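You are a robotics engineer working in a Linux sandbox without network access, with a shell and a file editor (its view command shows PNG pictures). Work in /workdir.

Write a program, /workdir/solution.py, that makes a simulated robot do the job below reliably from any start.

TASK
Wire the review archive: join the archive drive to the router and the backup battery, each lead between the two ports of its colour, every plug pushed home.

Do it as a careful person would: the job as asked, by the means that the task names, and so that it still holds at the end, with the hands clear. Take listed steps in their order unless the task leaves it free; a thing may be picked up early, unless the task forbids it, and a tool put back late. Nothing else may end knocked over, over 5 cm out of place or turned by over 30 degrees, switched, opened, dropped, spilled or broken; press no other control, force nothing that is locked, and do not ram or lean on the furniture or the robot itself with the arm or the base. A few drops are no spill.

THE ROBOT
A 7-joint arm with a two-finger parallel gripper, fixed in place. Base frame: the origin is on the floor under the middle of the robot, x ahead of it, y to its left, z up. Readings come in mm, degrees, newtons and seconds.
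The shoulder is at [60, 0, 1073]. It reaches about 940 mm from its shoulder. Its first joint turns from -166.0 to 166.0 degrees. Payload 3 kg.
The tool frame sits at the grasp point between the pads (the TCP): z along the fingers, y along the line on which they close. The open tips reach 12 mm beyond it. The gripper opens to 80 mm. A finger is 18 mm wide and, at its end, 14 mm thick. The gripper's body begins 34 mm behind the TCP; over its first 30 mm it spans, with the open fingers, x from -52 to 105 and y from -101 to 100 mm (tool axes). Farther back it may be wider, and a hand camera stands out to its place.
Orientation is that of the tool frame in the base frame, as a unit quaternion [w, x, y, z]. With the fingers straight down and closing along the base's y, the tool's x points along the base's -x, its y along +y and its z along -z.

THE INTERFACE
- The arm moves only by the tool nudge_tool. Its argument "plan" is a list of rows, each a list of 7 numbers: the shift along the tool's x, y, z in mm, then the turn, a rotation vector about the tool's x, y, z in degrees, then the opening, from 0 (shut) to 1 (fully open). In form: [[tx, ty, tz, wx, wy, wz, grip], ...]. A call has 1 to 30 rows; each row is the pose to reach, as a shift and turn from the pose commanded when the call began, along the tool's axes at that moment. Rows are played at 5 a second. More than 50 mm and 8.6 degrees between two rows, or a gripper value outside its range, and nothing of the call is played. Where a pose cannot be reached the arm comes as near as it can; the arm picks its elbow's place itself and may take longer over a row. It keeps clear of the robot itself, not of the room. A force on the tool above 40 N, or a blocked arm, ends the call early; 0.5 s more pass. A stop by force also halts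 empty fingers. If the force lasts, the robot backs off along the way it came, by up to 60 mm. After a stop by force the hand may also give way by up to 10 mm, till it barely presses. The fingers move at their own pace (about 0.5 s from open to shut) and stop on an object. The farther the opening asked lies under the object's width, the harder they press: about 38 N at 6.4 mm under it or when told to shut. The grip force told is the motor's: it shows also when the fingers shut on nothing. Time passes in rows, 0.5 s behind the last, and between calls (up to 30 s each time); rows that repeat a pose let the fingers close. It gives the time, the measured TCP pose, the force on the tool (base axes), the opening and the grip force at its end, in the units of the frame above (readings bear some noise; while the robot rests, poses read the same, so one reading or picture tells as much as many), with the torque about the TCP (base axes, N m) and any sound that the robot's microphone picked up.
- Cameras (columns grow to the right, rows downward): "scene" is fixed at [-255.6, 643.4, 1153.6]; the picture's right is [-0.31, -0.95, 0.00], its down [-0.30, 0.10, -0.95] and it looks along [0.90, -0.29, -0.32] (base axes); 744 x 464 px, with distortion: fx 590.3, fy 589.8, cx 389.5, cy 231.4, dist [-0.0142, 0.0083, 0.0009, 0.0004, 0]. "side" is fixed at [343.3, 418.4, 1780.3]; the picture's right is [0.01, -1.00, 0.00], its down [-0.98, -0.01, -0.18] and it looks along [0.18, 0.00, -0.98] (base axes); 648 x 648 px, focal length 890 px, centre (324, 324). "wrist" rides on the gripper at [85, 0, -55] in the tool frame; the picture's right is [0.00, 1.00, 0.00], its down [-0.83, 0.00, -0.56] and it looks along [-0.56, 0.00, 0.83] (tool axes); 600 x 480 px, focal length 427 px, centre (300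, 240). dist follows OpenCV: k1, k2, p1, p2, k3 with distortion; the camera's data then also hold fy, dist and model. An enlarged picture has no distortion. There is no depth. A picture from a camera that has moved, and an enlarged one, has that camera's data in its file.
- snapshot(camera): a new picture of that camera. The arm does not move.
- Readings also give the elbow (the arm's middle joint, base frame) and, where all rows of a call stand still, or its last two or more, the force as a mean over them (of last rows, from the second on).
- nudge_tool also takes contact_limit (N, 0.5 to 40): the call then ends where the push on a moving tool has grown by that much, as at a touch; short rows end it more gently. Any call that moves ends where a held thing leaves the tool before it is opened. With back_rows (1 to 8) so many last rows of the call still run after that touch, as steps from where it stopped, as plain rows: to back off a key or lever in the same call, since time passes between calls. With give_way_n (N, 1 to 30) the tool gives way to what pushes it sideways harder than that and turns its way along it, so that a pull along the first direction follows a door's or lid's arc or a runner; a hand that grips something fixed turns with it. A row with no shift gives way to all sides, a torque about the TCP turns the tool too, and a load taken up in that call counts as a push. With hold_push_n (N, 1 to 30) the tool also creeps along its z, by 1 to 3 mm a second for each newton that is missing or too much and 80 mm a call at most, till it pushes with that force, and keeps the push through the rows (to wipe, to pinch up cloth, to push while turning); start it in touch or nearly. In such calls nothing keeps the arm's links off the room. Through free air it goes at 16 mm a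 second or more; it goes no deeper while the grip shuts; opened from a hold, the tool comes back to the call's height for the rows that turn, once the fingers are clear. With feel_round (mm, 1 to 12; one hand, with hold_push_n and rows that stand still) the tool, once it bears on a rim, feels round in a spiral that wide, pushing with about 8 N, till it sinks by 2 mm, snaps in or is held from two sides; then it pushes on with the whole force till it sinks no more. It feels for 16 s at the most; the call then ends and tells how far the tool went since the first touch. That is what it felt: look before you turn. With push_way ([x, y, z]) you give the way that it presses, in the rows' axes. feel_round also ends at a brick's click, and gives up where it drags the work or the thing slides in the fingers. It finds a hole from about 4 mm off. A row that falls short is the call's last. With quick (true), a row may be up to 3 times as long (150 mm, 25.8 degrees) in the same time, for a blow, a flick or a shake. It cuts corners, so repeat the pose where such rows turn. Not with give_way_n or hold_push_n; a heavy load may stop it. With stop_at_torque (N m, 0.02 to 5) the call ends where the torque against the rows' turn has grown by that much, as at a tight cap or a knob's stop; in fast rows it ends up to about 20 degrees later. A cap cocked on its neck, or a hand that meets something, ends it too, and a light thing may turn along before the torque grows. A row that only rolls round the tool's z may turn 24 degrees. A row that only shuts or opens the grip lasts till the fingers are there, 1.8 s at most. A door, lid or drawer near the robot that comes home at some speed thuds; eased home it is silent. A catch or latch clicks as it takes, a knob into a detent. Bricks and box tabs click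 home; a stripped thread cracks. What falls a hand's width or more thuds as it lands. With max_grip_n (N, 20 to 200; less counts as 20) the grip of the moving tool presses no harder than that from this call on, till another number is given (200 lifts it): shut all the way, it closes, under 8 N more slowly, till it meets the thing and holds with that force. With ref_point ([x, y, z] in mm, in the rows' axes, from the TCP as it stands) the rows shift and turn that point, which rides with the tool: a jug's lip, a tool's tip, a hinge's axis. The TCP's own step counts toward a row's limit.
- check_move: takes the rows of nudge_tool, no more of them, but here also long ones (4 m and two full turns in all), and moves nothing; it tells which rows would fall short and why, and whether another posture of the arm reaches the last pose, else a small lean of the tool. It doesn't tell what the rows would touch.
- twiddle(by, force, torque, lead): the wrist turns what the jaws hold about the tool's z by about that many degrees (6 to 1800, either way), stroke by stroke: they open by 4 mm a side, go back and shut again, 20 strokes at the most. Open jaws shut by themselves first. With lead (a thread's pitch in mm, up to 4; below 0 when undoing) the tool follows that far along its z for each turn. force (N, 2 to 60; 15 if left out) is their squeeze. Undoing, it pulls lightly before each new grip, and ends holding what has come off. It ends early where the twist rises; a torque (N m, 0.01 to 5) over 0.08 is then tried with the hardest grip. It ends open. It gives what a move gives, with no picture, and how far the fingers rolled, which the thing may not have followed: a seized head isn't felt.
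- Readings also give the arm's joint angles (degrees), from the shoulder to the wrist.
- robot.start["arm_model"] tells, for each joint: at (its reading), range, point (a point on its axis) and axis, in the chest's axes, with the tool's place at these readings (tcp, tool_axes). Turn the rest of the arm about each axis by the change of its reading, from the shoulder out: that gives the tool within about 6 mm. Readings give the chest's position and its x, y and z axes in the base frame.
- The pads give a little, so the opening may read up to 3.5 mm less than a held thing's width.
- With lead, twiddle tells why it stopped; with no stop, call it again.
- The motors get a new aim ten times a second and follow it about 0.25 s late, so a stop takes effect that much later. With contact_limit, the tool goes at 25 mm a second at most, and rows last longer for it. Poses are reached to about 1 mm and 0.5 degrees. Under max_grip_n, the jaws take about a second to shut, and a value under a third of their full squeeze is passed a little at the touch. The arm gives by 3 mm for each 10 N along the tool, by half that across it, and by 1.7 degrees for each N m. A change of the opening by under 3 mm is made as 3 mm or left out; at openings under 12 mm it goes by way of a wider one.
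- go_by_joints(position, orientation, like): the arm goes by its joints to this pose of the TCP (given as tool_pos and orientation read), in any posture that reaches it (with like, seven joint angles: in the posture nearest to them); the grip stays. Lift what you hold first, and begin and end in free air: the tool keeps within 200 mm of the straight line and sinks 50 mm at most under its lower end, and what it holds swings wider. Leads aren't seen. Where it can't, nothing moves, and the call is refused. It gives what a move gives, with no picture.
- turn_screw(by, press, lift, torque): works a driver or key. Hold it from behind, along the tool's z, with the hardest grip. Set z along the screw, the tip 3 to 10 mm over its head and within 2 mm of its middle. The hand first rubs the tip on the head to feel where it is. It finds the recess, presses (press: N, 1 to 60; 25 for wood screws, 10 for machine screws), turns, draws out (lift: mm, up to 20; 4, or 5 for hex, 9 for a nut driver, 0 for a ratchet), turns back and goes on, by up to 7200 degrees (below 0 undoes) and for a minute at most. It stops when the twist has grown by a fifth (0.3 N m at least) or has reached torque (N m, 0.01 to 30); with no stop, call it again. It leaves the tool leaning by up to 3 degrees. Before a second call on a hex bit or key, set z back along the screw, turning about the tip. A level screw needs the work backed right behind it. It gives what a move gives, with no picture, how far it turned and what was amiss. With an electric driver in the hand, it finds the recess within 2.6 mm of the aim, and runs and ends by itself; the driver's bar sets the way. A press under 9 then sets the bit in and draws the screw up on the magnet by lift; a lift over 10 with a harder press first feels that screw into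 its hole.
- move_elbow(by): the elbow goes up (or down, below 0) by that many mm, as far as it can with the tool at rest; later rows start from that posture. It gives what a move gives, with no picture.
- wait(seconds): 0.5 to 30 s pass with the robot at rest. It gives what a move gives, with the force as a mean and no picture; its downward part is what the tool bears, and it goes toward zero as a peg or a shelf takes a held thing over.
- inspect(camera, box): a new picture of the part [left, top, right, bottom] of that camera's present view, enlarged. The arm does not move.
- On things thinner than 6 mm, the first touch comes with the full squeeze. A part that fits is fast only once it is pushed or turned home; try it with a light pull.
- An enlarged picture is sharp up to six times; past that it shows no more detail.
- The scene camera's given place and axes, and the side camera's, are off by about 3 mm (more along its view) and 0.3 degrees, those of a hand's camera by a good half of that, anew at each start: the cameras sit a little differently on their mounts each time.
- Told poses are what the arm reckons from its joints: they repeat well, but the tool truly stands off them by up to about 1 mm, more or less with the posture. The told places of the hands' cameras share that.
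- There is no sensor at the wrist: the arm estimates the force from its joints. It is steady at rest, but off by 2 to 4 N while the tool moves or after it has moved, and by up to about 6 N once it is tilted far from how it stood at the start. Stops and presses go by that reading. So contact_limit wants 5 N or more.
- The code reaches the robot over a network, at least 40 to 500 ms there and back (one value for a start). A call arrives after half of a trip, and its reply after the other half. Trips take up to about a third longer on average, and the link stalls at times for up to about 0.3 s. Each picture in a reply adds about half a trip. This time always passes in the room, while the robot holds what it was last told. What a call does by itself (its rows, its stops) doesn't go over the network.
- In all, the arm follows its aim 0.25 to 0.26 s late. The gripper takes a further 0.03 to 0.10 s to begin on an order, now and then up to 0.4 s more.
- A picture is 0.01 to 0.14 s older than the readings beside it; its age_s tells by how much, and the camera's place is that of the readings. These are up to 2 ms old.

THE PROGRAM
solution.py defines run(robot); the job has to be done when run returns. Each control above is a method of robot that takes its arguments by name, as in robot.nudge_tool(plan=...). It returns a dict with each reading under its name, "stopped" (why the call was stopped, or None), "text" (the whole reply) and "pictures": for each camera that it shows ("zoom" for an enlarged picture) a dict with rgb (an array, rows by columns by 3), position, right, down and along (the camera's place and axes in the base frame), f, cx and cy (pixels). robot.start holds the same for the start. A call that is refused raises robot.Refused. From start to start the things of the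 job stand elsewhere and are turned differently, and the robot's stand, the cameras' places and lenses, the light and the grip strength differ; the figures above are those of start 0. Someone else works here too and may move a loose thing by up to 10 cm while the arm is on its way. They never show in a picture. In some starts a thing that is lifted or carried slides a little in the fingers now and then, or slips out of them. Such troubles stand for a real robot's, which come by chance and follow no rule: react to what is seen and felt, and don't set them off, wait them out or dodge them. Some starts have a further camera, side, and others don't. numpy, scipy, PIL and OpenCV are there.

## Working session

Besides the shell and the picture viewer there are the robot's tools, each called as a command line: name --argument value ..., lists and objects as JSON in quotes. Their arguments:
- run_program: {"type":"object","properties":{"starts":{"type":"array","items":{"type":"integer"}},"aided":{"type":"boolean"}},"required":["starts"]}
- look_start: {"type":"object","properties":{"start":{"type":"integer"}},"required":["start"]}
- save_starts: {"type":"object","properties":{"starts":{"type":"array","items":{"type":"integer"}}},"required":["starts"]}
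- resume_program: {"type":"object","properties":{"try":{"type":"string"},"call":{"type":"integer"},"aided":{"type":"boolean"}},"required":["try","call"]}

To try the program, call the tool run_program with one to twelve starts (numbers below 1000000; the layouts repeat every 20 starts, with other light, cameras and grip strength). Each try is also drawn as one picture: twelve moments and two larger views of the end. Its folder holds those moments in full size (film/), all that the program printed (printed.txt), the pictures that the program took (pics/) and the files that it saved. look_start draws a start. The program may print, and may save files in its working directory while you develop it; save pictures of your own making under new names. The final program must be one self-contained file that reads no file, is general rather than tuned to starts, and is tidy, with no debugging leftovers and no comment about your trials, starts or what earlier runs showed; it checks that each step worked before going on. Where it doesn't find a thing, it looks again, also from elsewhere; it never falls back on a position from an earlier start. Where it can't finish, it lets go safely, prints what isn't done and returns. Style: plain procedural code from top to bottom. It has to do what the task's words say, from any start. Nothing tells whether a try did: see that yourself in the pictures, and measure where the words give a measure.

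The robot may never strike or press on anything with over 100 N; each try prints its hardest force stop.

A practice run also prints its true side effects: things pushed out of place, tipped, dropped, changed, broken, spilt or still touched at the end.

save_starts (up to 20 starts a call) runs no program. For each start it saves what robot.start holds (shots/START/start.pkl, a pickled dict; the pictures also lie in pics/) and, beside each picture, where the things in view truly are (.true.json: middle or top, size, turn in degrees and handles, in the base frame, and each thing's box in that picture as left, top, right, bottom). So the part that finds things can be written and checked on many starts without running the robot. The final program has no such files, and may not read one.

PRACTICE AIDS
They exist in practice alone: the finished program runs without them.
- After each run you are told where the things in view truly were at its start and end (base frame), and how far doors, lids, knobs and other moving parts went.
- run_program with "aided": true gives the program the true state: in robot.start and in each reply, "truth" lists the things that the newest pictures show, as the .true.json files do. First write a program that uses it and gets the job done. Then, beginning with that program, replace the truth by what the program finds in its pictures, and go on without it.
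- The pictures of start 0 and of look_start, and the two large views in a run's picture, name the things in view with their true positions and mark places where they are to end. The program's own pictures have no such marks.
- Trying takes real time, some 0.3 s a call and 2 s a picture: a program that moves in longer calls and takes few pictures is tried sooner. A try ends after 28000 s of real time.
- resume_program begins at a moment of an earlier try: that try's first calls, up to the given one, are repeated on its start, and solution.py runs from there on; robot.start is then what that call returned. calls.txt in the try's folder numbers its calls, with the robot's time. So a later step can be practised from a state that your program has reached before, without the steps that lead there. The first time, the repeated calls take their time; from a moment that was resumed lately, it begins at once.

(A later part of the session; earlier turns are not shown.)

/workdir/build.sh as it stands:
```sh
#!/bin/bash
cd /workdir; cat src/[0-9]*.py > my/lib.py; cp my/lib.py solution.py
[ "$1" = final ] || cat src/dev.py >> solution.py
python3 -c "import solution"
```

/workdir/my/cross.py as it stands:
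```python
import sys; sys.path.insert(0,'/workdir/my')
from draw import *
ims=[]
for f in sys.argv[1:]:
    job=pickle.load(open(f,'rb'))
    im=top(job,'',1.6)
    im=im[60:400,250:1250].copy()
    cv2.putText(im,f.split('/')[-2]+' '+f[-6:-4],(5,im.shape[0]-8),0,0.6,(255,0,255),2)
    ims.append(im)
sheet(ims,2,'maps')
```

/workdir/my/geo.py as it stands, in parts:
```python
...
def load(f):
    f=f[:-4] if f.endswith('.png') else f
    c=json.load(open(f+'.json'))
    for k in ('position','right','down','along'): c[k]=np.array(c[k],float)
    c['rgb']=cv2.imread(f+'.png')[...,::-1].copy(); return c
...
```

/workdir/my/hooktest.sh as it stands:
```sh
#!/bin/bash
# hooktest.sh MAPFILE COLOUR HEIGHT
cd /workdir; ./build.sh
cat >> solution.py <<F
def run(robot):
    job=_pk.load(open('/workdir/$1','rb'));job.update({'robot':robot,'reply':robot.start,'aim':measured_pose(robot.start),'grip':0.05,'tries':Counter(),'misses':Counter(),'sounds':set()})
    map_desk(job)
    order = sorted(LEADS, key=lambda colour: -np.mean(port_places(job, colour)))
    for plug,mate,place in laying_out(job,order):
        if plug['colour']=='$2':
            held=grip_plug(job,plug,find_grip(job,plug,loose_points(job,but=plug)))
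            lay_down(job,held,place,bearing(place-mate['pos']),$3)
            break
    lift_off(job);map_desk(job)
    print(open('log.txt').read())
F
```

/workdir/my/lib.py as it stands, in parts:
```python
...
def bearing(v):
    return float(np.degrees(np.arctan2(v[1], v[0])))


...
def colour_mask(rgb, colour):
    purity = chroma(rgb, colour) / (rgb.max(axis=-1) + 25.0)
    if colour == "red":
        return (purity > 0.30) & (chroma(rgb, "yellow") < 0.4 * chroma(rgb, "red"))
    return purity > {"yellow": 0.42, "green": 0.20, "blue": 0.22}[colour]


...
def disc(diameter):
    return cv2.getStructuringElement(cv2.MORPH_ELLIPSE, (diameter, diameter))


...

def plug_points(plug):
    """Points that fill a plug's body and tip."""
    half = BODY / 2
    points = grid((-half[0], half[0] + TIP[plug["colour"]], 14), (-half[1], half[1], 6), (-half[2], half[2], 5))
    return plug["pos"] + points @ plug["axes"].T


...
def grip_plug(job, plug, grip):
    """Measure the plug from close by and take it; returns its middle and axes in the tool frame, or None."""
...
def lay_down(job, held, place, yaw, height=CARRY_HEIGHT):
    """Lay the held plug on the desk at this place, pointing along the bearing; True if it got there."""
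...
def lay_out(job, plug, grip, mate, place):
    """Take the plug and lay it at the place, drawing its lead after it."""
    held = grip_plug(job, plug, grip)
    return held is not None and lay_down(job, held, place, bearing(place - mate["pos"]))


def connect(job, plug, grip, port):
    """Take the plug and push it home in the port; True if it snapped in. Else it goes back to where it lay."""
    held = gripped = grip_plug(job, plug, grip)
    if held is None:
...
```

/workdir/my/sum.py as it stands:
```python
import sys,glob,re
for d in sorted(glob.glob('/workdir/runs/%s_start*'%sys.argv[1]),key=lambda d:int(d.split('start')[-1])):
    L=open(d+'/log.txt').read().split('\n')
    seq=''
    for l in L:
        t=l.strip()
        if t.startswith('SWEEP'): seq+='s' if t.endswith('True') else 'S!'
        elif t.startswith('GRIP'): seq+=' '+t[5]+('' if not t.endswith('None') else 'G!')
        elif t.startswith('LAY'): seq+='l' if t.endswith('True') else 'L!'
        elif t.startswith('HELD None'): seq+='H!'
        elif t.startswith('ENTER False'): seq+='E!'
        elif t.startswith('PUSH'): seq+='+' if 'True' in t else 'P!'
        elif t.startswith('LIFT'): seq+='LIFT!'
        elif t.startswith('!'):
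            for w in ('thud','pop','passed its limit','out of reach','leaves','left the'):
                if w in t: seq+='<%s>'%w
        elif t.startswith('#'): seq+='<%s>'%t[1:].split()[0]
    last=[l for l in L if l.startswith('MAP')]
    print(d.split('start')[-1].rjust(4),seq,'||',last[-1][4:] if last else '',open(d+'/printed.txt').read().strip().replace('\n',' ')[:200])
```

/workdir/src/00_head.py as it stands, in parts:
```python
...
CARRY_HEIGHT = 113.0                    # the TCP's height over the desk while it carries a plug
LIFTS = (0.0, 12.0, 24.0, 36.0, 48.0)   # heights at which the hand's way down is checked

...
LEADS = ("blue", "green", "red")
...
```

resume_program --try "037_start8004" --call 141

```text
start 8004: the program ran to its end; ended at 397 s after 31 calls; force stops 0; side effects: none; picture: runs/040_start8004/film.png
truly, at the start (base frame, mm): blue lead middle [452.0, 460.0, 743.0]; blue plug middle [335.0, 584.0, 746.0], turned 41.0 degrees; blue plug middle [585.0, 354.0, 746.0], turned -127.0 degrees; green lead middle [542.0, 360.0, 744.0]; green plug middle [433.0, 516.0, 746.0], turned 35.0 degrees; green plug middle [650.0, 203.0, 746.0], turned -145.0 degrees; red lead middle [378.0, 359.0, 743.0]; red plug middle [231.0, 481.0, 746.0], turned 50.0 degrees; red plug middle [523.0, 236.0, 746.0], turned -130.0 degrees
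truly, at the end (base frame, mm): blue lead middle [344.0, 480.0, 743.0]; blue plug middle [212.0, 593.0, 746.0], turned 49.0 degrees; blue plug middle [476.0, 369.0, 746.0], turned -131.0 degrees; green lead middle [658.0, 176.0, 743.0]; green plug middle [536.0, 323.0, 746.0], turned 40.0 degrees; green plug middle [782.0, 32.0, 746.0], turned -138.0 degrees; red lead middle [377.0, 344.0, 743.0]; red plug middle [240.0, 476.0, 746.0], turned 46.0 degrees; red plug middle [515.0, 213.0, 746.0], turned -133.0 degrees; medium star middle [328.0, 677.0, 779.0], turned -45.0 degrees; large star middle [284.0, 720.0, 790.0], turned -45.0 degrees
MAP 1 t=327 b(-419,161,6)87 b(-89,115,6)-72 g(242,150,6)-88 g(-132,115,6)71 r(93,215,6)-88 r(-285,224,6)91 | in: 
     fit 2 [ 1.6 -0.1 -1.1] [-1.1 -1.6 -0.4] 0.87
  GRIP g(242,150,6)-88 [15.0, 2.2, 6.0, 34.0] op 15.0 [-3.3 -0.  10.8] pitch 15.0
  LAY (410,154,0) -94 200.0 True
MAP 2 t=396 b(-386,161,6)95 b(-47,133,6)-84 g(32,123,6)83 g(409,154,6)-92 r(-285,224,6)91 r(93,215,6)-84 | in:
```

```bash
cd /workdir && awk '$2>374 && $2<380' runs/037_start8004/calls.txt; awk '$2>153 && $2<158' runs/037_start8004/calls.txt; awk '$2>74 && $2<79' runs/037_start7002/calls.txt; awk '$2>157 && $2<162' runs/037_start7002/calls.txt;  my/hooktest.sh runs/037_start8004/map07.pkl blue 200.0
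```

```text
161 375.1 s go_by_joints
162 375.6 s snapshot
163 378.4 s go_by_joints
164 378.9 s snapshot
78 153.1 s snapshot
79 155.8 s go_by_joints
80 156.3 s snapshot
55 74.1 s go_by_joints
56 74.2 s snapshot
57 76.7 s go_by_joints
58 76.8 s snapshot
93 157.5 s go_by_joints
94 157.6 s snapshot
95 159.9 s go_by_joints
96 160.0 s snapshot
```

resume_program --try "037_start8004" --call 164

```text
start 8004: the program ran to its end; ended at 457 s after 31 calls; force stops 0; side effects: none; picture: runs/041_start8004/film.png
truly, at the start (base frame, mm): blue lead middle [452.0, 460.0, 743.0]; blue plug middle [335.0, 584.0, 746.0], turned 41.0 degrees; blue plug middle [585.0, 354.0, 746.0], turned -127.0 degrees; green lead middle [542.0, 360.0, 744.0]; green plug middle [433.0, 516.0, 746.0], turned 35.0 degrees; green plug middle [650.0, 203.0, 746.0], turned -145.0 degrees; red lead middle [378.0, 359.0, 743.0]; red plug middle [231.0, 481.0, 746.0], turned 50.0 degrees; red plug middle [523.0, 236.0, 746.0], turned -130.0 degrees
truly, at the end (base frame, mm): blue lead middle [273.0, 531.0, 743.0]; blue plug middle [158.0, 657.0, 746.0], turned 42.0 degrees; blue plug middle [408.0, 426.0, 746.0], turned -118.0 degrees; green lead middle [496.0, 313.0, 747.0]; green plug middle [376.0, 461.0, 749.0], turned 33.0 degrees; green plug middle [627.0, 175.0, 746.0], turned -134.0 degrees; red lead middle [377.0, 345.0, 743.0]; red plug middle [239.0, 476.0, 746.0], turned 46.0 degrees; red plug middle [515.0, 213.0, 746.0], turned -133.0 degrees
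MAP 1 t=388 b(-253,164,6)87 b(79,122,6)-60 g(415,154,6)-84 g(43,125,6)75 r(93,215,6)-84 r(-284,224,6)91 | in: 
     fit 2 [1.  0.9 0.1] [ 0.7 -0.9  2.4] 0.87
  GRIP b(-253,164,6)87 [15.0, 2.2, 6.0, 34.0] op 15.0 [-3.3  0.  10.8] pitch 15.0
  LAY (-410,160,0) 94 200.0 True
MAP 2 t=456 b(-469,155,6)87 b(-136,140,6)-64 g(198,163,6)-88 g(-179,139,6)83 r(93,215,6)-88 r(-286,225,6)91 | in:
```

```bash
cd /workdir && my/hooktest.sh runs/037_start8004/map03.pkl green 200.0
```

```text
(no output)
```

resume_program --try "037_start8004" --call 80

```text
start 8004: the program ran to its end; ended at 238 s after 31 calls; force stops 0; side effects: none; picture: runs/042_start8004/film.png
truly, at the start (base frame, mm): blue lead middle [452.0, 460.0, 743.0]; blue plug middle [335.0, 584.0, 746.0], turned 41.0 degrees; blue plug middle [585.0, 354.0, 746.0], turned -127.0 degrees; green lead middle [542.0, 360.0, 744.0]; green plug middle [433.0, 516.0, 746.0], turned 35.0 degrees; green plug middle [650.0, 203.0, 746.0], turned -145.0 degrees; red lead middle [378.0, 359.0, 743.0]; red plug middle [231.0, 481.0, 746.0], turned 50.0 degrees; red plug middle [523.0, 236.0, 746.0], turned -130.0 degrees
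truly, at the end (base frame, mm): blue lead middle [481.0, 434.0, 743.0]; blue plug middle [360.0, 558.0, 746.0], turned 45.0 degrees; blue plug middle [596.0, 305.0, 746.0], turned -140.0 degrees; green lead middle [679.0, 190.0, 743.0]; green plug middle [592.0, 359.0, 746.0], turned 24.0 degrees; green plug middle [783.0, 31.0, 746.0], turned -142.0 degrees; red lead middle [377.0, 344.0, 743.0]; red plug middle [240.0, 476.0, 746.0], turned 46.0 degrees; red plug middle [515.0, 213.0, 746.0], turned -133.0 degrees; medium star middle [328.0, 677.0, 779.0], turned -45.0 degrees; large star middle [284.0, 720.0, 790.0], turned -45.0 degrees
MAP 1 t=166 b(40,66,6)-80 b(-293,81,6)87 g(-177,59,6)79 g(195,126,6)-100 r(-285,224,6)91 r(92,215,6)-88 | in: 
     fit 2 [ 2.   0.3 -0.7] [-0.5 -1.4  1. ] 0.87
  GRIP g(195,126,6)-100 [15.0, 2.2, 6.0, 34.0] op 15.0 [-3.3 -0.  10.8] pitch 15.0
  LAY (410,154,0) -99 200.0 True
MAP 2 t=238 b(-257,81,6)91 b(83,92,6)-92 g(45,58,6)67 g(411,153,6)-96 r(93,215,6)-84 r(-285,224,6)91 | in:
```

```bash
cd /workdir && my/hooktest.sh runs/037_start7002/map02.pkl green 200.0
```

```text
(no output)
```

resume_program --try "037_start7002" --call 58

```text
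start 7002: the program ran to its end; ended at 144 s after 31 calls; force stops 1, the hardest at 40 N; side effects: none; picture: runs/043_start7002/film.png
truly, at the start (base frame, mm): blue lead middle [272.0, 490.0, 743.0]; blue plug middle [134.0, 593.0, 746.0], turned 54.0 degrees; blue plug middle [412.0, 388.0, 747.0], turned -126.0 degrees; green lead middle [411.0, 358.0, 743.0]; green plug middle [300.0, 513.0, 746.0], turned 35.0 degrees; green plug middle [519.0, 201.0, 746.0], turned -145.0 degrees; red lead middle [228.0, 346.0, 743.0]; red plug middle [87.0, 475.0, 746.0], turned 47.0 degrees; red plug middle [366.0, 215.0, 746.0], turned -133.0 degrees
truly, at the end (base frame, mm): blue lead middle [326.0, 410.0, 748.0]; blue plug middle [201.0, 530.0, 746.0], turned 46.0 degrees; blue plug middle [455.0, 297.0, 749.0], turned -127.0 degrees; green lead middle [505.0, 165.0, 743.0]; green plug middle [417.0, 328.0, 747.0], turned 35.0 degrees; green plug middle [635.0, 41.0, 746.0], turned -113.0 degrees; red lead middle [228.0, 346.0, 743.0]; red plug middle [87.0, 475.0, 746.0], turned 47.0 degrees; red plug middle [366.0, 215.0, 746.0], turned -133.0 degrees; medium star middle [151.0, 712.0, 779.0], turned -45.0 degrees; large star middle [107.0, 756.0, 790.0], turned -45.0 degrees
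MAP 1 t=84 b(-292,113,7)98 b(43,63,7)-81 g(254,121,7)-97 g(-120,53,7)78 r(135,218,7)-85 r(-243,230,7)90 | in: 
     fit 2 [ 1.3 -1.8 -2.7] [-0.6 -1.3 -3.1] 0.82
  GRIP g(254,121,7)-97 [15.0, 2.2, 6.0, 34.0] op 15.1 [-3.3  0.  10.8] pitch 15.0
  LAY (410,155,0) -100 200.0 True
MAP 2 t=143 b(-199,111,7)90 b(139,98,7)-85 g(447,154,7)-65 g(94,105,7)86 r(135,219,7)-89 r(-243,230,7)90 | in:
```

```bash
cd /workdir && my/hooktest.sh runs/037_start7002/map04.pkl blue 200.0
```

```text
(no output)
```

resume_program --try "037_start7002" --call 96

```text
start 7002: the program ran to its end; ended at 227 s after 31 calls; force stops 0; side effects: none; picture: runs/044_start7002/film.png
truly, at the start (base frame, mm): blue lead middle [272.0, 490.0, 743.0]; blue plug middle [134.0, 593.0, 746.0], turned 54.0 degrees; blue plug middle [412.0, 388.0, 747.0], turned -126.0 degrees; green lead middle [411.0, 358.0, 743.0]; green plug middle [300.0, 513.0, 746.0], turned 35.0 degrees; green plug middle [519.0, 201.0, 746.0], turned -145.0 degrees; red lead middle [228.0, 346.0, 743.0]; red plug middle [87.0, 475.0, 746.0], turned 47.0 degrees; red plug middle [366.0, 215.0, 746.0], turned -133.0 degrees
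truly, at the end (base frame, mm): blue lead middle [159.0, 544.0, 743.0]; blue plug middle [20.0, 647.0, 746.0], turned 52.0 degrees; blue plug middle [303.0, 450.0, 746.0], turned -123.0 degrees; green lead middle [472.0, 240.0, 743.0]; green plug middle [353.0, 389.0, 746.0], turned 38.0 degrees; green plug middle [588.0, 88.0, 746.0], turned -141.0 degrees; red lead middle [228.0, 346.0, 743.0]; red plug middle [87.0, 475.0, 746.0], turned 47.0 degrees; red plug middle [366.0, 215.0, 746.0], turned -133.0 degrees
MAP 1 t=167 b(-242,140,7)102 b(92,81,7)-73 g(415,154,7)-89 g(48,77,7)70 r(135,218,7)-85 r(-244,231,7)90 | in: 
     fit 2 [ 0.9  0.8 -2.3] [-0.4 -3.  -2.4] 0.87
  GRIP b(-242,140,7)102 [15.0, 2.2, 6.0, 34.0] op 15.0 [-3.3 -0.  10.8] pitch 15.0
  LAY (-410,160,0) 98 200.0 True
MAP 2 t=227 b(-410,156,7)94 b(-78,97,7)-77 g(5,104,7)82 g(381,153,7)-97 r(135,219,7)-85 r(-243,231,7)90 | in:
```

```bash
cd /workdir && ./build.sh final
```

```text
(no output)
```

```bash
cd /workdir && python3 - <<'E'
p='src/55_survey.py';s=open(p).read()
s=s.replace('''def plug_points(plug):''','''def lies_on_top(job, colour):
    """Whether the lead passes over another one. The lower of two shows in more pieces where they meet."""
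    def pieces(mask, other):
        _, labels, stats, _ = cv2.connectedComponentsWithStats(mask)
        touching = np.unique(labels[(cv2.dilate(other, disc(7)) & mask) > 0])
        return np.sum(stats[touching, cv2.CC_STAT_AREA] > 40)

    surplus = 0
    for view in job["views"]:
        masks = {lead: colour_mask(view["rgb"], lead).astype(np.uint8) for lead in LEADS}
        own = masks.pop(colour)
        surplus += sum(pieces(other, own) - pieces(own, other) for other in masks.values())
    return surplus > 0


def plug_points(plug):''')
open(p,'w').write(s)
p='src/70_act.py';s=open(p).read()
s=s.replace('''    """Take the plug and lay it at the place, drawing its lead after it."""
    held = grip_plug(job, plug, grip)
    return held is not None and lay_down(job, held, place, bearing(place - mate["pos"]))
''','''    """Take the plug and lay it at the place, drawing its lead after it.

    A lead that lies over another is drawn from higher up, so that its trailing plug rides over that one's cord.
    """
    height = CROSSING_HEIGHT if lies_on_top(job, plug["colour"]) else CARRY_HEIGHT
    held = grip_plug(job, plug, grip)
    return held is not None and lay_down(job, held, place, bearing(place - mate["pos"]), height)
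''')
open(p,'w').write(s)
p='src/00_head.py';s=open(p).read()
s=s.replace('''LIFTS = (0.0''','''CROSSING_HEIGHT = 200.0                 # the same while it draws a lead off another one
LIFTS = (0.0''')
open(p,'w').write(s)
E
./build.sh final; cat > my/toptest.py <<'E'
import sys; sys.path.insert(0,'/workdir/my')
import pickle,glob
from lib import *
from multiprocessing import Pool
def one(d):
    out=''
    for f in sorted(glob.glob(d+'/map*.pkl')):
        job=pickle.load(open(f,'rb'))
        if any(p['plug'] for p in job['ports']): break
        out+=(''.join(c[0] for c in LEADS if lies_on_top(job,c)) or '-')+' '
    return d[5:]+' L%d: '%(int(d.split('start')[-1])%20)+out
if __name__=='__main__':
    ds=sorted(glob.glob('runs/03[2-7]_start*'),key=lambda d:int(d.split('start')[-1])%20)
    with Pool(4) as p:
        for r in p.map(one,ds): print(r)
E
python3 my/toptest.py
```

```text
036_start4000 L0: - - - - - - 
035_start4000 L0: - - - - - - 
032_start3000 L0: - - - - - - - 
036_start6001 L1: - - - - - 
032_start3001 L1: - - - - - 
037_start7002 L2: b b b b g - - 
033_start77742 L2: b b b b b - - 
032_start3002 L2: b b b b b b - - 
036_start6002 L2: b b b b b b - - 
034_start3003 L3: - - - g b - - - 
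035_start4003 L3: - - - b - - - - 
032_start3003 L3: - - - b b b - - - - 
036_start6004 L4: g g g g g g g g g g 
037_start6004 L4: g g g g g g g g g g 
037_start8004 L4: g g g g g g g g g g 
033_start41524 L4: g g g g g g g g g g 
032_start3004 L4: g g g g g g g g - - 
037_start7004 L4: g g g g g g g g g g 
032_start3005 L5: r - - - - 
036_start6005 L5: - - - - - 
034_start3006 L6: - - - - - - - - - 
032_start3006 L6: - - - - - - - - - 
033_start123466 L6: - - - - - - - - - 
035_start4006 L6: - - - - - - - - - 
032_start3007 L7: - - - - - - 
036_start6007 L7: - - - - - - 
032_start3008 L8: - - - - - - - 
036_start6008 L8: - - - - - - 
032_start3009 L9: r r r r - - - 
036_start6009 L9: r r r r - - 
036_start6010 L10: g g g g g g g - - 
032_start3010 L10: g g g g g g g - 
035_start4011 L11: - - - - - - 
033_start3011 L11: - - - - - - - 
036_start3011 L11: - - - - - - 
033_start3012 L12: - - - - - - - - 
037_start6012 L12: - - - - - - - 
034_start3013 L13: - - - - - - - - 
033_start3013 L13: - - - - - - - - 
037_start6013 L13: - - - - - - - - 
037_start6014 L14: r r - - - - 
033_start3014 L14: g - g g - - 
037_start6015 L15: - - - - - - - - - 
033_start3015 L15: - - - - - - - - - 
035_start4016 L16: - - - - - - - - 
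033_start3016 L16: - - - - - - - - 
034_start3016 L16: - - - - - - - - 
037_start6017 L17: - - - - - - - 
032_start2017 L17: - - - - - - - 
033_start3017 L17: - - - - - - - 
033_start3018 L18: - g - r g 
035_start4018 L18: - g g r g - - - - - 
035_start5018 L18: - - - r - - - - - - 
034_start3018 L18: g - g - r g g - - - 
035_start3018 L18: g g g r r g - - 
033_start3019 L19: - - - - b - 
037_start6019 L19: - - - - - - - 
```

```bash
cd /workdir && python3 my/cross.py runs/036_start6009/map02.pkl runs/036_start6010/map02.pkl runs/036_start6010/map06.pkl runs/037_start6014/map02.pkl runs/033_start3014/map03.pkl runs/035_start3018/map02.pkl runs/035_start3018/map04.pkl runs/032_start3003/map05.pkl
```

```text
(no output)
```

View /workdir/my/maps.png

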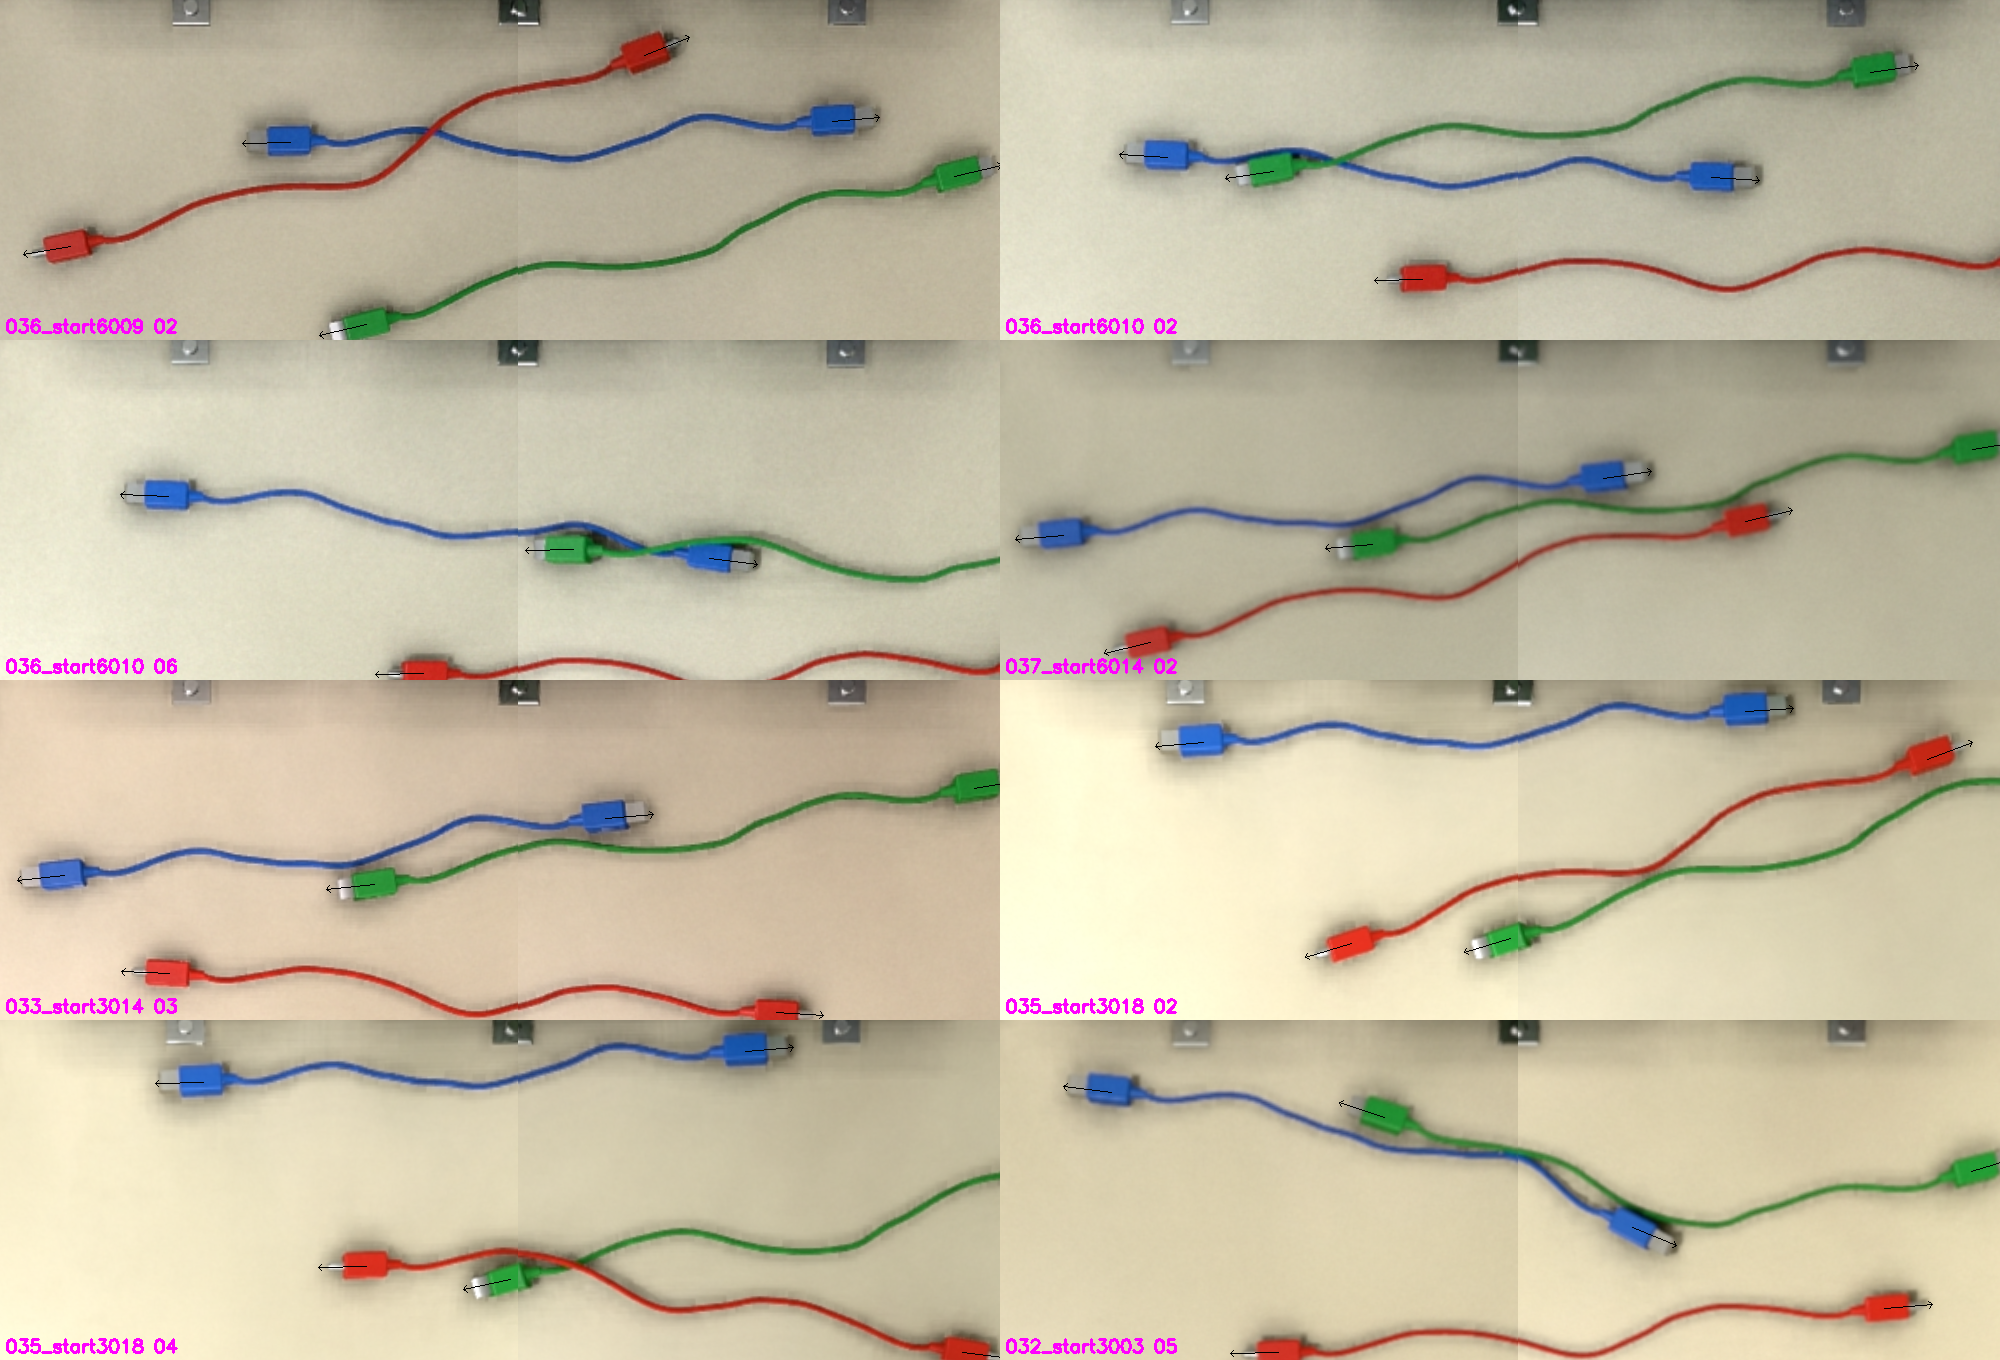

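```bash
cd /workdir && python3 - <<'E'
p='src/55_survey.py';s=open(p).read()
s=s.replace("return surplus > 0","return surplus > 1")
open(p,'w').write(s)
p='src/70_act.py';s=open(p).read()
s=s.replace('''    height = CROSSING_HEIGHT if lies_on_top(job, plug["colour"]) else CARRY_HEIGHT
''','''    drawn = np.linalg.norm(place - mate["pos"]) - np.linalg.norm(plug["pos"] - mate["pos"])
    height = CROSSING_HEIGHT if drawn > 60.0 and lies_on_top(job, plug["colour"]) else CARRY_HEIGHT
''')
open(p,'w').write(s)
E
./build.sh; python3 my/toptest.py | grep -E ": .*[rgb]"
```

```text
037_start7002 L2: b b b b - - - 
033_start77742 L2: b b b b b - - 
032_start3002 L2: b b b b b b - - 
036_start6002 L2: b b b b b b - - 
034_start3003 L3: - - - - b - - - 
035_start4003 L3: - - - b - - - - 
032_start3003 L3: - - - b b - - - - - 
036_start6004 L4: g g g g g g g g g g 
037_start6004 L4: g g g g g g g g g g 
037_start8004 L4: g g g g g g g g g g 
033_start41524 L4: - g g g g g g g g g 
032_start3004 L4: g g g g g g g g - - 
037_start7004 L4: g g g g g g g g g g 
032_start3009 L9: r r r r - - - 
036_start6009 L9: r r r r - - 
036_start6010 L10: g g g g g g g - - 
032_start3010 L10: g g g g - g g - 
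033_start3018 L18: - - - r - 
035_start4018 L18: - - - r - - - - - - 
035_start5018 L18: - - - r - - - - - - 
034_start3018 L18: - - - - r - - - - - 
035_start3018 L18: - - - r r - - - 
```

run_program --starts '[9002,9004,9010,9024,9022,9030,9009,9003,9011,9016,9018,9006]'

```text
start 9002: the program ran to its end; ended at 680 s after 325 calls; force stops 0; side effects: none; picture: runs/045_start9002/film.png
truly, at the start (base frame, mm): blue lead middle [272.0, 490.0, 743.0]; blue plug middle [134.0, 593.0, 746.0], turned 54.0 degrees; blue plug middle [412.0, 388.0, 747.0], turned -126.0 degrees; green lead middle [411.0, 358.0, 743.0]; green plug middle [300.0, 513.0, 746.0], turned 35.0 degrees; green plug middle [519.0, 201.0, 746.0], turned -145.0 degrees; red lead middle [228.0, 346.0, 743.0]; red plug middle [87.0, 475.0, 746.0], turned 47.0 degrees; red plug middle [366.0, 215.0, 746.0], turned -133.0 degrees
truly, at the end (base frame, mm): blue lead middle [270.0, 475.0, 769.0]; blue plug middle [295.0, 578.0, 788.0], turned -44.0 degrees; blue plug middle [374.0, 501.0, 788.0], turned -45.0 degrees; green lead middle [409.0, 329.0, 764.0]; green plug middle [414.0, 456.0, 788.0], turned -45.0 degrees; green plug middle [535.0, 337.0, 788.0], turned -45.0 degrees; red lead middle [454.0, 284.0, 766.0]; red plug middle [456.0, 414.0, 788.0], turned -45.0 degrees; red plug middle [584.0, 287.0, 788.0], turned -45.0 degrees; medium star middle [151.0, 712.0, 779.0], turned -45.0 degrees; large star middle [107.0, 756.0, 790.0], turned -45.0 degrees

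start 9004: the program ran to its end; ended at 698 s after 347 calls; force stops 0; side effects: none; picture: runs/045_start9004/film.png
truly, at the start (base frame, mm): blue lead middle [451.0, 460.0, 743.0]; blue plug middle [334.0, 584.0, 746.0], turned 41.0 degrees; blue plug middle [585.0, 354.0, 746.0], turned -127.0 degrees; green lead middle [542.0, 360.0, 744.0]; green plug middle [433.0, 516.0, 746.0], turned 35.0 degrees; green plug middle [650.0, 203.0, 746.0], turned -145.0 degrees; red lead middle [378.0, 360.0, 743.0]; red plug middle [230.0, 481.0, 746.0], turned 50.0 degrees; red plug middle [523.0, 236.0, 746.0], turned -130.0 degrees
truly, at the end (base frame, mm): blue lead middle [447.0, 440.0, 768.0]; blue plug middle [473.0, 543.0, 788.0], turned -45.0 degrees; blue plug middle [550.0, 465.0, 788.0], turned -45.0 degrees; green lead middle [585.0, 295.0, 764.0]; green plug middle [591.0, 422.0, 787.0], turned -45.0 degrees; green plug middle [711.0, 302.0, 788.0], turned -46.0 degrees; red lead middle [632.0, 250.0, 767.0]; red plug middle [634.0, 379.0, 788.0], turned -45.0 degrees; red plug middle [761.0, 252.0, 788.0], turned -45.0 degrees; medium star middle [327.0, 677.0, 779.0], turned -45.0 degrees; large star middle [284.0, 721.0, 790.0], turned -45.0 degrees

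start 9010: the program ran to its end; ended at 830 s after 363 calls; force stops 0; side effects: none; picture: runs/045_start9010/film.png
truly, at the start (base frame, mm): blue lead middle [487.0, 386.0, 743.0]; blue plug middle [370.0, 513.0, 746.0], turned 43.0 degrees; blue plug middle [605.0, 260.0, 746.0], turned -137.0 degrees; green lead middle [567.0, 350.0, 743.0]; green plug middle [411.0, 459.0, 747.0], turned 55.0 degrees; green plug middle [721.0, 238.0, 746.0], turned -125.0 degrees; red lead middle [571.0, 216.0, 743.0]; red plug middle [430.0, 345.0, 746.0], turned 47.0 degrees; red plug middle [708.0, 84.0, 746.0], turned -133.0 degrees
truly, at the end (base frame, mm): blue lead middle [446.0, 439.0, 769.0]; blue plug middle [472.0, 543.0, 787.0], turned -45.0 degrees; blue plug middle [549.0, 464.0, 788.0], turned -46.0 degrees; green lead middle [586.0, 294.0, 764.0]; green plug middle [591.0, 421.0, 788.0], turned -44.0 degrees; green plug middle [712.0, 301.0, 787.0], turned -45.0 degrees; red lead middle [631.0, 250.0, 766.0]; red plug middle [634.0, 379.0, 788.0], turned -45.0 degrees; red plug middle [761.0, 252.0, 787.0], turned -45.0 degrees; medium star middle [328.0, 677.0, 779.0], turned -45.0 degrees; large star middle [284.0, 720.0, 790.0], turned -45.0 degrees

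start 9024: the program ran to its end; ended at 644 s after 350 calls; force stops 0; side effects: none; picture: runs/045_start9024/film.png
truly, at the start (base frame, mm): blue lead middle [452.0, 460.0, 743.0]; blue plug middle [335.0, 584.0, 746.0], turned 41.0 degrees; blue plug middle [585.0, 354.0, 746.0], turned -127.0 degrees; green lead middle [542.0, 360.0, 744.0]; green plug middle [433.0, 516.0, 746.0], turned 35.0 degrees; green plug middle [650.0, 203.0, 746.0], turned -145.0 degrees; red lead middle [378.0, 359.0, 743.0]; red plug middle [231.0, 481.0, 746.0], turned 50.0 degrees; red plug middle [523.0, 236.0, 746.0], turned -130.0 degrees
truly, at the end (base frame, mm): blue lead middle [447.0, 440.0, 768.0]; blue plug middle [473.0, 543.0, 787.0], turned -45.0 degrees; blue plug middle [551.0, 465.0, 788.0], turned -45.0 degrees; green lead middle [586.0, 293.0, 764.0]; green plug middle [591.0, 421.0, 787.0], turned -44.0 degrees; green plug middle [712.0, 301.0, 788.0], turned -45.0 degrees; red lead middle [631.0, 250.0, 767.0]; red plug middle [633.0, 379.0, 788.0], turned -45.0 degrees; red plug middle [761.0, 252.0, 788.0], turned -45.0 degrees; medium star middle [328.0, 677.0, 779.0], turned -45.0 degrees; large star middle [284.0, 720.0, 790.0], turned -45.0 degrees

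start 9022: the program ran to its end; ended at 719 s after 350 calls; force stops 0; side effects: none; picture: runs/045_start9022/film.png
truly, at the start (base frame, mm): blue lead middle [273.0, 490.0, 743.0]; blue plug middle [134.0, 593.0, 746.0], turned 54.0 degrees; blue plug middle [412.0, 388.0, 747.0], turned -126.0 degrees; green lead middle [411.0, 358.0, 743.0]; green plug middle [300.0, 513.0, 746.0], turned 35.0 degrees; green plug middle [519.0, 201.0, 746.0], turned -145.0 degrees; red lead middle [228.0, 346.0, 743.0]; red plug middle [87.0, 475.0, 746.0], turned 47.0 degrees; red plug middle [366.0, 215.0, 746.0], turned -133.0 degrees; medium star middle [151.0, 712.0, 779.0], turned -45.0 degrees; large star middle [107.0, 756.0, 790.0], turned -45.0 degrees; small star middle [60.0, 803.0, 770.0], turned -45.0 degrees; star holder middle [60.0, 803.0, 748.0], turned -45.0 degrees
truly, at the end (base frame, mm): blue lead middle [269.0, 475.0, 770.0]; blue plug middle [295.0, 578.0, 788.0], turned -46.0 degrees; blue plug middle [374.0, 501.0, 788.0], turned -45.0 degrees; green lead middle [409.0, 330.0, 764.0]; green plug middle [415.0, 457.0, 788.0], turned -45.0 degrees; green plug middle [534.0, 336.0, 787.0], turned -45.0 degrees; red lead middle [454.0, 285.0, 766.0]; red plug middle [457.0, 414.0, 788.0], turned -45.0 degrees; red plug middle [584.0, 287.0, 788.0], turned -45.0 degrees; medium star middle [151.0, 712.0, 779.0], turned -45.0 degrees; large star middle [107.0, 756.0, 790.0], turned -45.0 degrees

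start 9030: the program ran to its end; ended at 737 s after 366 calls; force stops 0; side effects: none; picture: runs/045_start9030/film.png
truly, at the start (base frame, mm): blue lead middle [487.0, 386.0, 743.0]; blue plug middle [370.0, 513.0, 746.0], turned 43.0 degrees; blue plug middle [605.0, 260.0, 746.0], turned -137.0 degrees; green lead middle [567.0, 350.0, 743.0]; green plug middle [411.0, 459.0, 747.0], turned 55.0 degrees; green plug middle [721.0, 238.0, 746.0], turned -125.0 degrees; red lead middle [571.0, 216.0, 743.0]; red plug middle [430.0, 345.0, 746.0], turned 47.0 degrees; red plug middle [708.0, 84.0, 746.0], turned -133.0 degrees
truly, at the end (base frame, mm): blue lead middle [446.0, 439.0, 771.0]; blue plug middle [473.0, 543.0, 788.0], turned -45.0 degrees; blue plug middle [550.0, 465.0, 788.0], turned -45.0 degrees; green lead middle [586.0, 295.0, 764.0]; green plug middle [592.0, 422.0, 788.0], turned -45.0 degrees; green plug middle [712.0, 301.0, 787.0], turned -45.0 degrees; red lead middle [631.0, 250.0, 766.0]; red plug middle [633.0, 379.0, 788.0], turned -45.0 degrees; red plug middle [761.0, 252.0, 787.0], turned -46.0 degrees; medium star middle [328.0, 677.0, 779.0], turned -45.0 degrees; large star middle [284.0, 720.0, 790.0], turned -45.0 degrees

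start 9009: the program ran to its end; ended at 698 s after 355 calls; force stops 0; side effects: none; picture: runs/045_start9009/film.png
truly, at the start (base frame, mm): blue lead middle [553.0, 418.0, 743.0]; blue plug middle [430.0, 537.0, 746.0], turned 46.0 degrees; blue plug middle [682.0, 303.0, 746.0], turned -132.0 degrees; green lead middle [548.0, 325.0, 743.0]; green plug middle [384.0, 422.0, 746.0], turned 59.0 degrees; green plug middle [711.0, 226.0, 746.0], turned -121.0 degrees; red lead middle [456.0, 498.0, 744.0]; red plug middle [288.0, 587.0, 746.0], turned 57.0 degrees; red plug middle [628.0, 416.0, 746.0], turned -115.0 degrees; medium star middle [328.0, 747.0, 779.0], turned -45.0 degrees
truly, at the end (base frame, mm): blue lead middle [447.0, 511.0, 769.0]; blue plug middle [473.0, 614.0, 788.0], turned -45.0 degrees; blue plug middle [550.0, 536.0, 788.0], turned -45.0 degrees; green lead middle [586.0, 365.0, 765.0]; green plug middle [591.0, 492.0, 788.0], turned -45.0 degrees; green plug middle [712.0, 372.0, 787.0], turned -45.0 degrees; red lead middle [631.0, 321.0, 766.0]; red plug middle [634.0, 450.0, 788.0], turned -45.0 degrees; red plug middle [760.0, 322.0, 788.0], turned -46.0 degrees; medium star middle [328.0, 747.0, 779.0], turned -45.0 degrees; large star middle [284.0, 791.0, 790.0], turned -45.0 degrees

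start 9003: the program ran to its end; ended at 701 s after 364 calls; force stops 0; side effects: none; picture: runs/045_start9003/film.png
truly, at the start (base frame, mm): blue lead middle [454.0, 547.0, 743.0]; blue plug middle [347.0, 683.0, 746.0], turned 39.0 degrees; blue plug middle [563.0, 414.0, 746.0], turned -141.0 degrees; green lead middle [595.0, 437.0, 743.0]; green plug middle [450.0, 561.0, 746.0], turned 49.0 degrees; green plug middle [738.0, 312.0, 746.0], turned -131.0 degrees; red lead middle [491.0, 389.0, 743.0]; red plug middle [382.0, 545.0, 746.0], turned 34.0 degrees; red plug middle [598.0, 230.0, 746.0], turned -146.0 degrees
truly, at the end (base frame, mm): blue lead middle [412.0, 545.0, 770.0]; blue plug middle [437.0, 649.0, 788.0], turned -44.0 degrees; blue plug middle [515.0, 572.0, 788.0], turned -45.0 degrees; green lead middle [551.0, 401.0, 764.0]; green plug middle [556.0, 528.0, 788.0], turned -45.0 degrees; green plug middle [676.0, 407.0, 788.0], turned -45.0 degrees; red lead middle [596.0, 356.0, 766.0]; red plug middle [599.0, 486.0, 788.0], turned -45.0 degrees; red plug middle [725.0, 358.0, 787.0], turned -45.0 degrees; medium star middle [292.0, 783.0, 779.0], turned -45.0 degrees; large star middle [248.0, 827.0, 790.0], turned -45.0 degrees

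start 9011: the program ran to its end; ended at 648 s after 354 calls; force stops 0; side effects: none; picture: runs/045_start9011/film.png
truly, at the start (base frame, mm): blue lead middle [320.0, 439.0, 743.0]; blue plug middle [189.0, 551.0, 746.0], turned 48.0 degrees; blue plug middle [458.0, 336.0, 746.0], turned -128.0 degrees; green lead middle [480.0, 312.0, 743.0]; green plug middle [314.0, 406.0, 746.0], turned 59.0 degrees; green plug middle [647.0, 220.0, 746.0], turned -119.0 degrees; red lead middle [201.0, 457.0, 743.0]; red plug middle [117.0, 629.0, 746.0], turned 20.0 degrees; red plug middle [288.0, 287.0, 746.0], turned -154.0 degrees
truly, at the end (base frame, mm): blue lead middle [235.0, 510.0, 769.0]; blue plug middle [261.0, 614.0, 788.0], turned -44.0 degrees; blue plug middle [338.0, 536.0, 788.0], turned -44.0 degrees; green lead middle [374.0, 365.0, 764.0]; green plug middle [379.0, 492.0, 788.0], turned -44.0 degrees; green plug middle [500.0, 372.0, 788.0], turned -45.0 degrees; red lead middle [419.0, 320.0, 767.0]; red plug middle [422.0, 450.0, 788.0], turned -44.0 degrees; red plug middle [549.0, 323.0, 788.0], turned -45.0 degrees; medium star middle [115.0, 747.0, 779.0], turned -45.0 degrees; large star middle [71.0, 791.0, 790.0], turned -45.0 degrees

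start 9016: the program ran to its end; ended at 728 s after 379 calls; force stops 0; side effects: none; picture: runs/045_start9016/film.png
truly, at the start (base frame, mm): blue lead middle [318.0, 485.0, 743.0]; blue plug middle [186.0, 595.0, 746.0], turned 51.0 degrees; blue plug middle [452.0, 376.0, 746.0], turned -129.0 degrees; green lead middle [515.0, 300.0, 743.0]; green plug middle [369.0, 421.0, 746.0], turned 44.0 degrees; green plug middle [677.0, 202.0, 746.0], turned -117.0 degrees; red lead middle [387.0, 322.0, 743.0]; red plug middle [240.0, 444.0, 746.0], turned 50.0 degrees; red plug middle [533.0, 199.0, 746.0], turned -130.0 degrees
truly, at the end (base frame, mm): blue lead middle [270.0, 475.0, 770.0]; blue plug middle [296.0, 579.0, 788.0], turned -45.0 degrees; blue plug middle [374.0, 501.0, 788.0], turned -45.0 degrees; green lead middle [410.0, 329.0, 765.0]; green plug middle [415.0, 456.0, 788.0], turned -43.0 degrees; green plug middle [535.0, 337.0, 788.0], turned -46.0 degrees; red lead middle [454.0, 286.0, 767.0]; red plug middle [457.0, 415.0, 788.0], turned -45.0 degrees; red plug middle [584.0, 287.0, 787.0], turned -45.0 degrees; medium star middle [151.0, 712.0, 779.0], turned -45.0 degrees; large star middle [107.0, 756.0, 790.0], turned -45.0 degrees

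start 9018: the program ran to its end; ended at 855 s after 370 calls; force stops 0; side effects: none; picture: runs/045_start9018/film.png
truly, at the start (base frame, mm): blue lead middle [415.0, 563.0, 743.0]; blue plug middle [287.0, 679.0, 746.0], turned 48.0 degrees; blue plug middle [545.0, 449.0, 746.0], turned -132.0 degrees; green lead middle [506.0, 368.0, 743.0]; green plug middle [336.0, 455.0, 746.0], turned 62.0 degrees; green plug middle [674.0, 278.0, 746.0], turned -118.0 degrees; red lead middle [435.0, 438.0, 743.0]; red plug middle [264.0, 523.0, 746.0], turned 63.0 degrees; red plug middle [604.0, 349.0, 746.0], turned -117.0 degrees
truly, at the end (base frame, mm): blue lead middle [305.0, 581.0, 769.0]; blue plug middle [331.0, 685.0, 788.0], turned -45.0 degrees; blue plug middle [409.0, 606.0, 788.0], turned -45.0 degrees; green lead middle [444.0, 435.0, 765.0]; green plug middle [449.0, 562.0, 788.0], turned -44.0 degrees; green plug middle [569.0, 442.0, 788.0], turned -46.0 degrees; red lead middle [490.0, 391.0, 767.0]; red plug middle [492.0, 520.0, 788.0], turned -45.0 degrees; red plug middle [620.0, 393.0, 787.0], turned -45.0 degrees; medium star middle [186.0, 818.0, 779.0], turned -45.0 degrees; large star middle [142.0, 862.0, 790.0], turned -45.0 degrees

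start 9006: the program ran to its end; ended at 795 s after 377 calls; force stops 0; side effects: none; picture: runs/045_start9006/film.png
truly, at the start (base frame, mm): blue lead middle [463.0, 519.0, 743.0]; blue plug middle [330.0, 628.0, 746.0], turned 54.0 degrees; blue plug middle [584.0, 396.0, 746.0], turned -139.0 degrees; green lead middle [635.0, 398.0, 743.0]; green plug middle [514.0, 546.0, 746.0], turned 39.0 degrees; green plug middle [753.0, 249.0, 746.0], turned -141.0 degrees; red lead middle [400.0, 452.0, 743.0]; red plug middle [255.0, 575.0, 746.0], turned 49.0 degrees; red plug middle [543.0, 325.0, 746.0], turned -131.0 degrees; medium star middle [328.0, 747.0, 779.0], turned -45.0 degrees; large star middle [284.0, 791.0, 790.0], turned -45.0 degrees
truly, at the end (base frame, mm): blue lead middle [446.0, 510.0, 771.0]; blue plug middle [472.0, 613.0, 788.0], turned -45.0 degrees; blue plug middle [550.0, 535.0, 788.0], turned -45.0 degrees; green lead middle [586.0, 365.0, 765.0]; green plug middle [592.0, 492.0, 788.0], turned -45.0 degrees; green plug middle [711.0, 371.0, 788.0], turned -45.0 degrees; red lead middle [631.0, 321.0, 767.0]; red plug middle [634.0, 450.0, 788.0], turned -45.0 degrees; red plug middle [761.0, 323.0, 788.0], turned -45.0 degrees; medium star middle [328.0, 747.0, 779.0], turned -45.0 degrees; large star middle [284.0, 791.0, 790.0], turned -45.0 degrees
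```

```bash
cd /workdir && python3 my/sum.py 045; grep -h "LAY.*200.0" runs/045_*/log.txt | wc -l; grep -H "200.0 \|BELOW" runs/045_*/log.txt | cut -c1-120; grep -H "^     !" runs/045_*/log.txt | grep -v "snap" | awk -F't=' '{split($2,a," "); if (a[1]>100) print}' | cut -c1-170
```

```text
9002  gls bls b+ b+ g+ g+ r+ r+ || 12 t=680  | in: b2.2 b1.0 g2.0 r2.4 g1.7 r0.5 
9003  rls gls bls b+ b+ g+ g+ r+ r+ || 14 t=701  | in: b2.2 b0.9 g0.7 r-0.1 g-0.9 r-1.4 
9004  rl gls bls b+ b+ g+ g+ r+ r+ || 13 t=698  | in: b1.2 b0.9 g0.4 r0.8 g-2.3 r0.0 
9006  rls gls blss b+ g+ g+ r+ b+ r+ || 15 t=795  | in: b-1.2 b2.5 g0.7 r1.0 g2.0 r0.5 
9009 s rl rls bl b+ b+ g+ g+ r+ r+ || 13 t=698  | in: b0.6 b0.4 g0.8 r0.4 g-3.2 r1.6 
9010  rl rls gls bl b+ b+ g+ g+ r+ r+ || 14 t=829  | in: b2.0 b2.4 g1.2 r0.5 g0.1 r-0.2 
9011 s rls bl b+ b+ g+s g+ r+ r+ || 13 t=647  | in: b-3.9 b1.7 g0.4 r0.4 g1.3 r1.5 
9016  rl rls blss b+ b+ g+s g+ r+ r+ || 15 t=728  | in: b-2.3 b0.6 g0.7 r0.4 g0.4 r1.1 
9018 s rl rlss bls b+ b+ g+ g+ r+ r+ || 15 t=854  | in: b-3.2 b1.6 g1.3 r1.0 g1.3 r0.7 
9022  gls bls b+ b+s g+ g+ r+ r+ || 13 t=719  | in: b2.8 b1.5 g1.0 r2.2 g2.2 r2.2 
9024  rl gls bls b+ b+ g+ g+ r+ r+ || 13 t=644  | in: b-3.2 b0.8 g1.6 r1.2 g1.3 r0.3 
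9030  rl rls gls bl b+ b+ g+ g+ r+ r+ || 14 t=737  | in: b-1.9 b1.8 g1.2 r1.4 g-2.2 r2.1 
6
runs/045_start9002/log.txt:  LAY (-409,160,0) 98 200.0 True
runs/045_start9004/log.txt:  LAY (409,154,0) -99 200.0 True
runs/045_start9010/log.txt:  LAY (409,154,0) -94 200.0 True
runs/045_start9022/log.txt:  LAY (-410,159,0) 98 200.0 True
runs/045_start9024/log.txt:  LAY (410,155,0) -99 200.0 True
runs/045_start9030/log.txt:  LAY (409,154,0) -94 200.0 True
```

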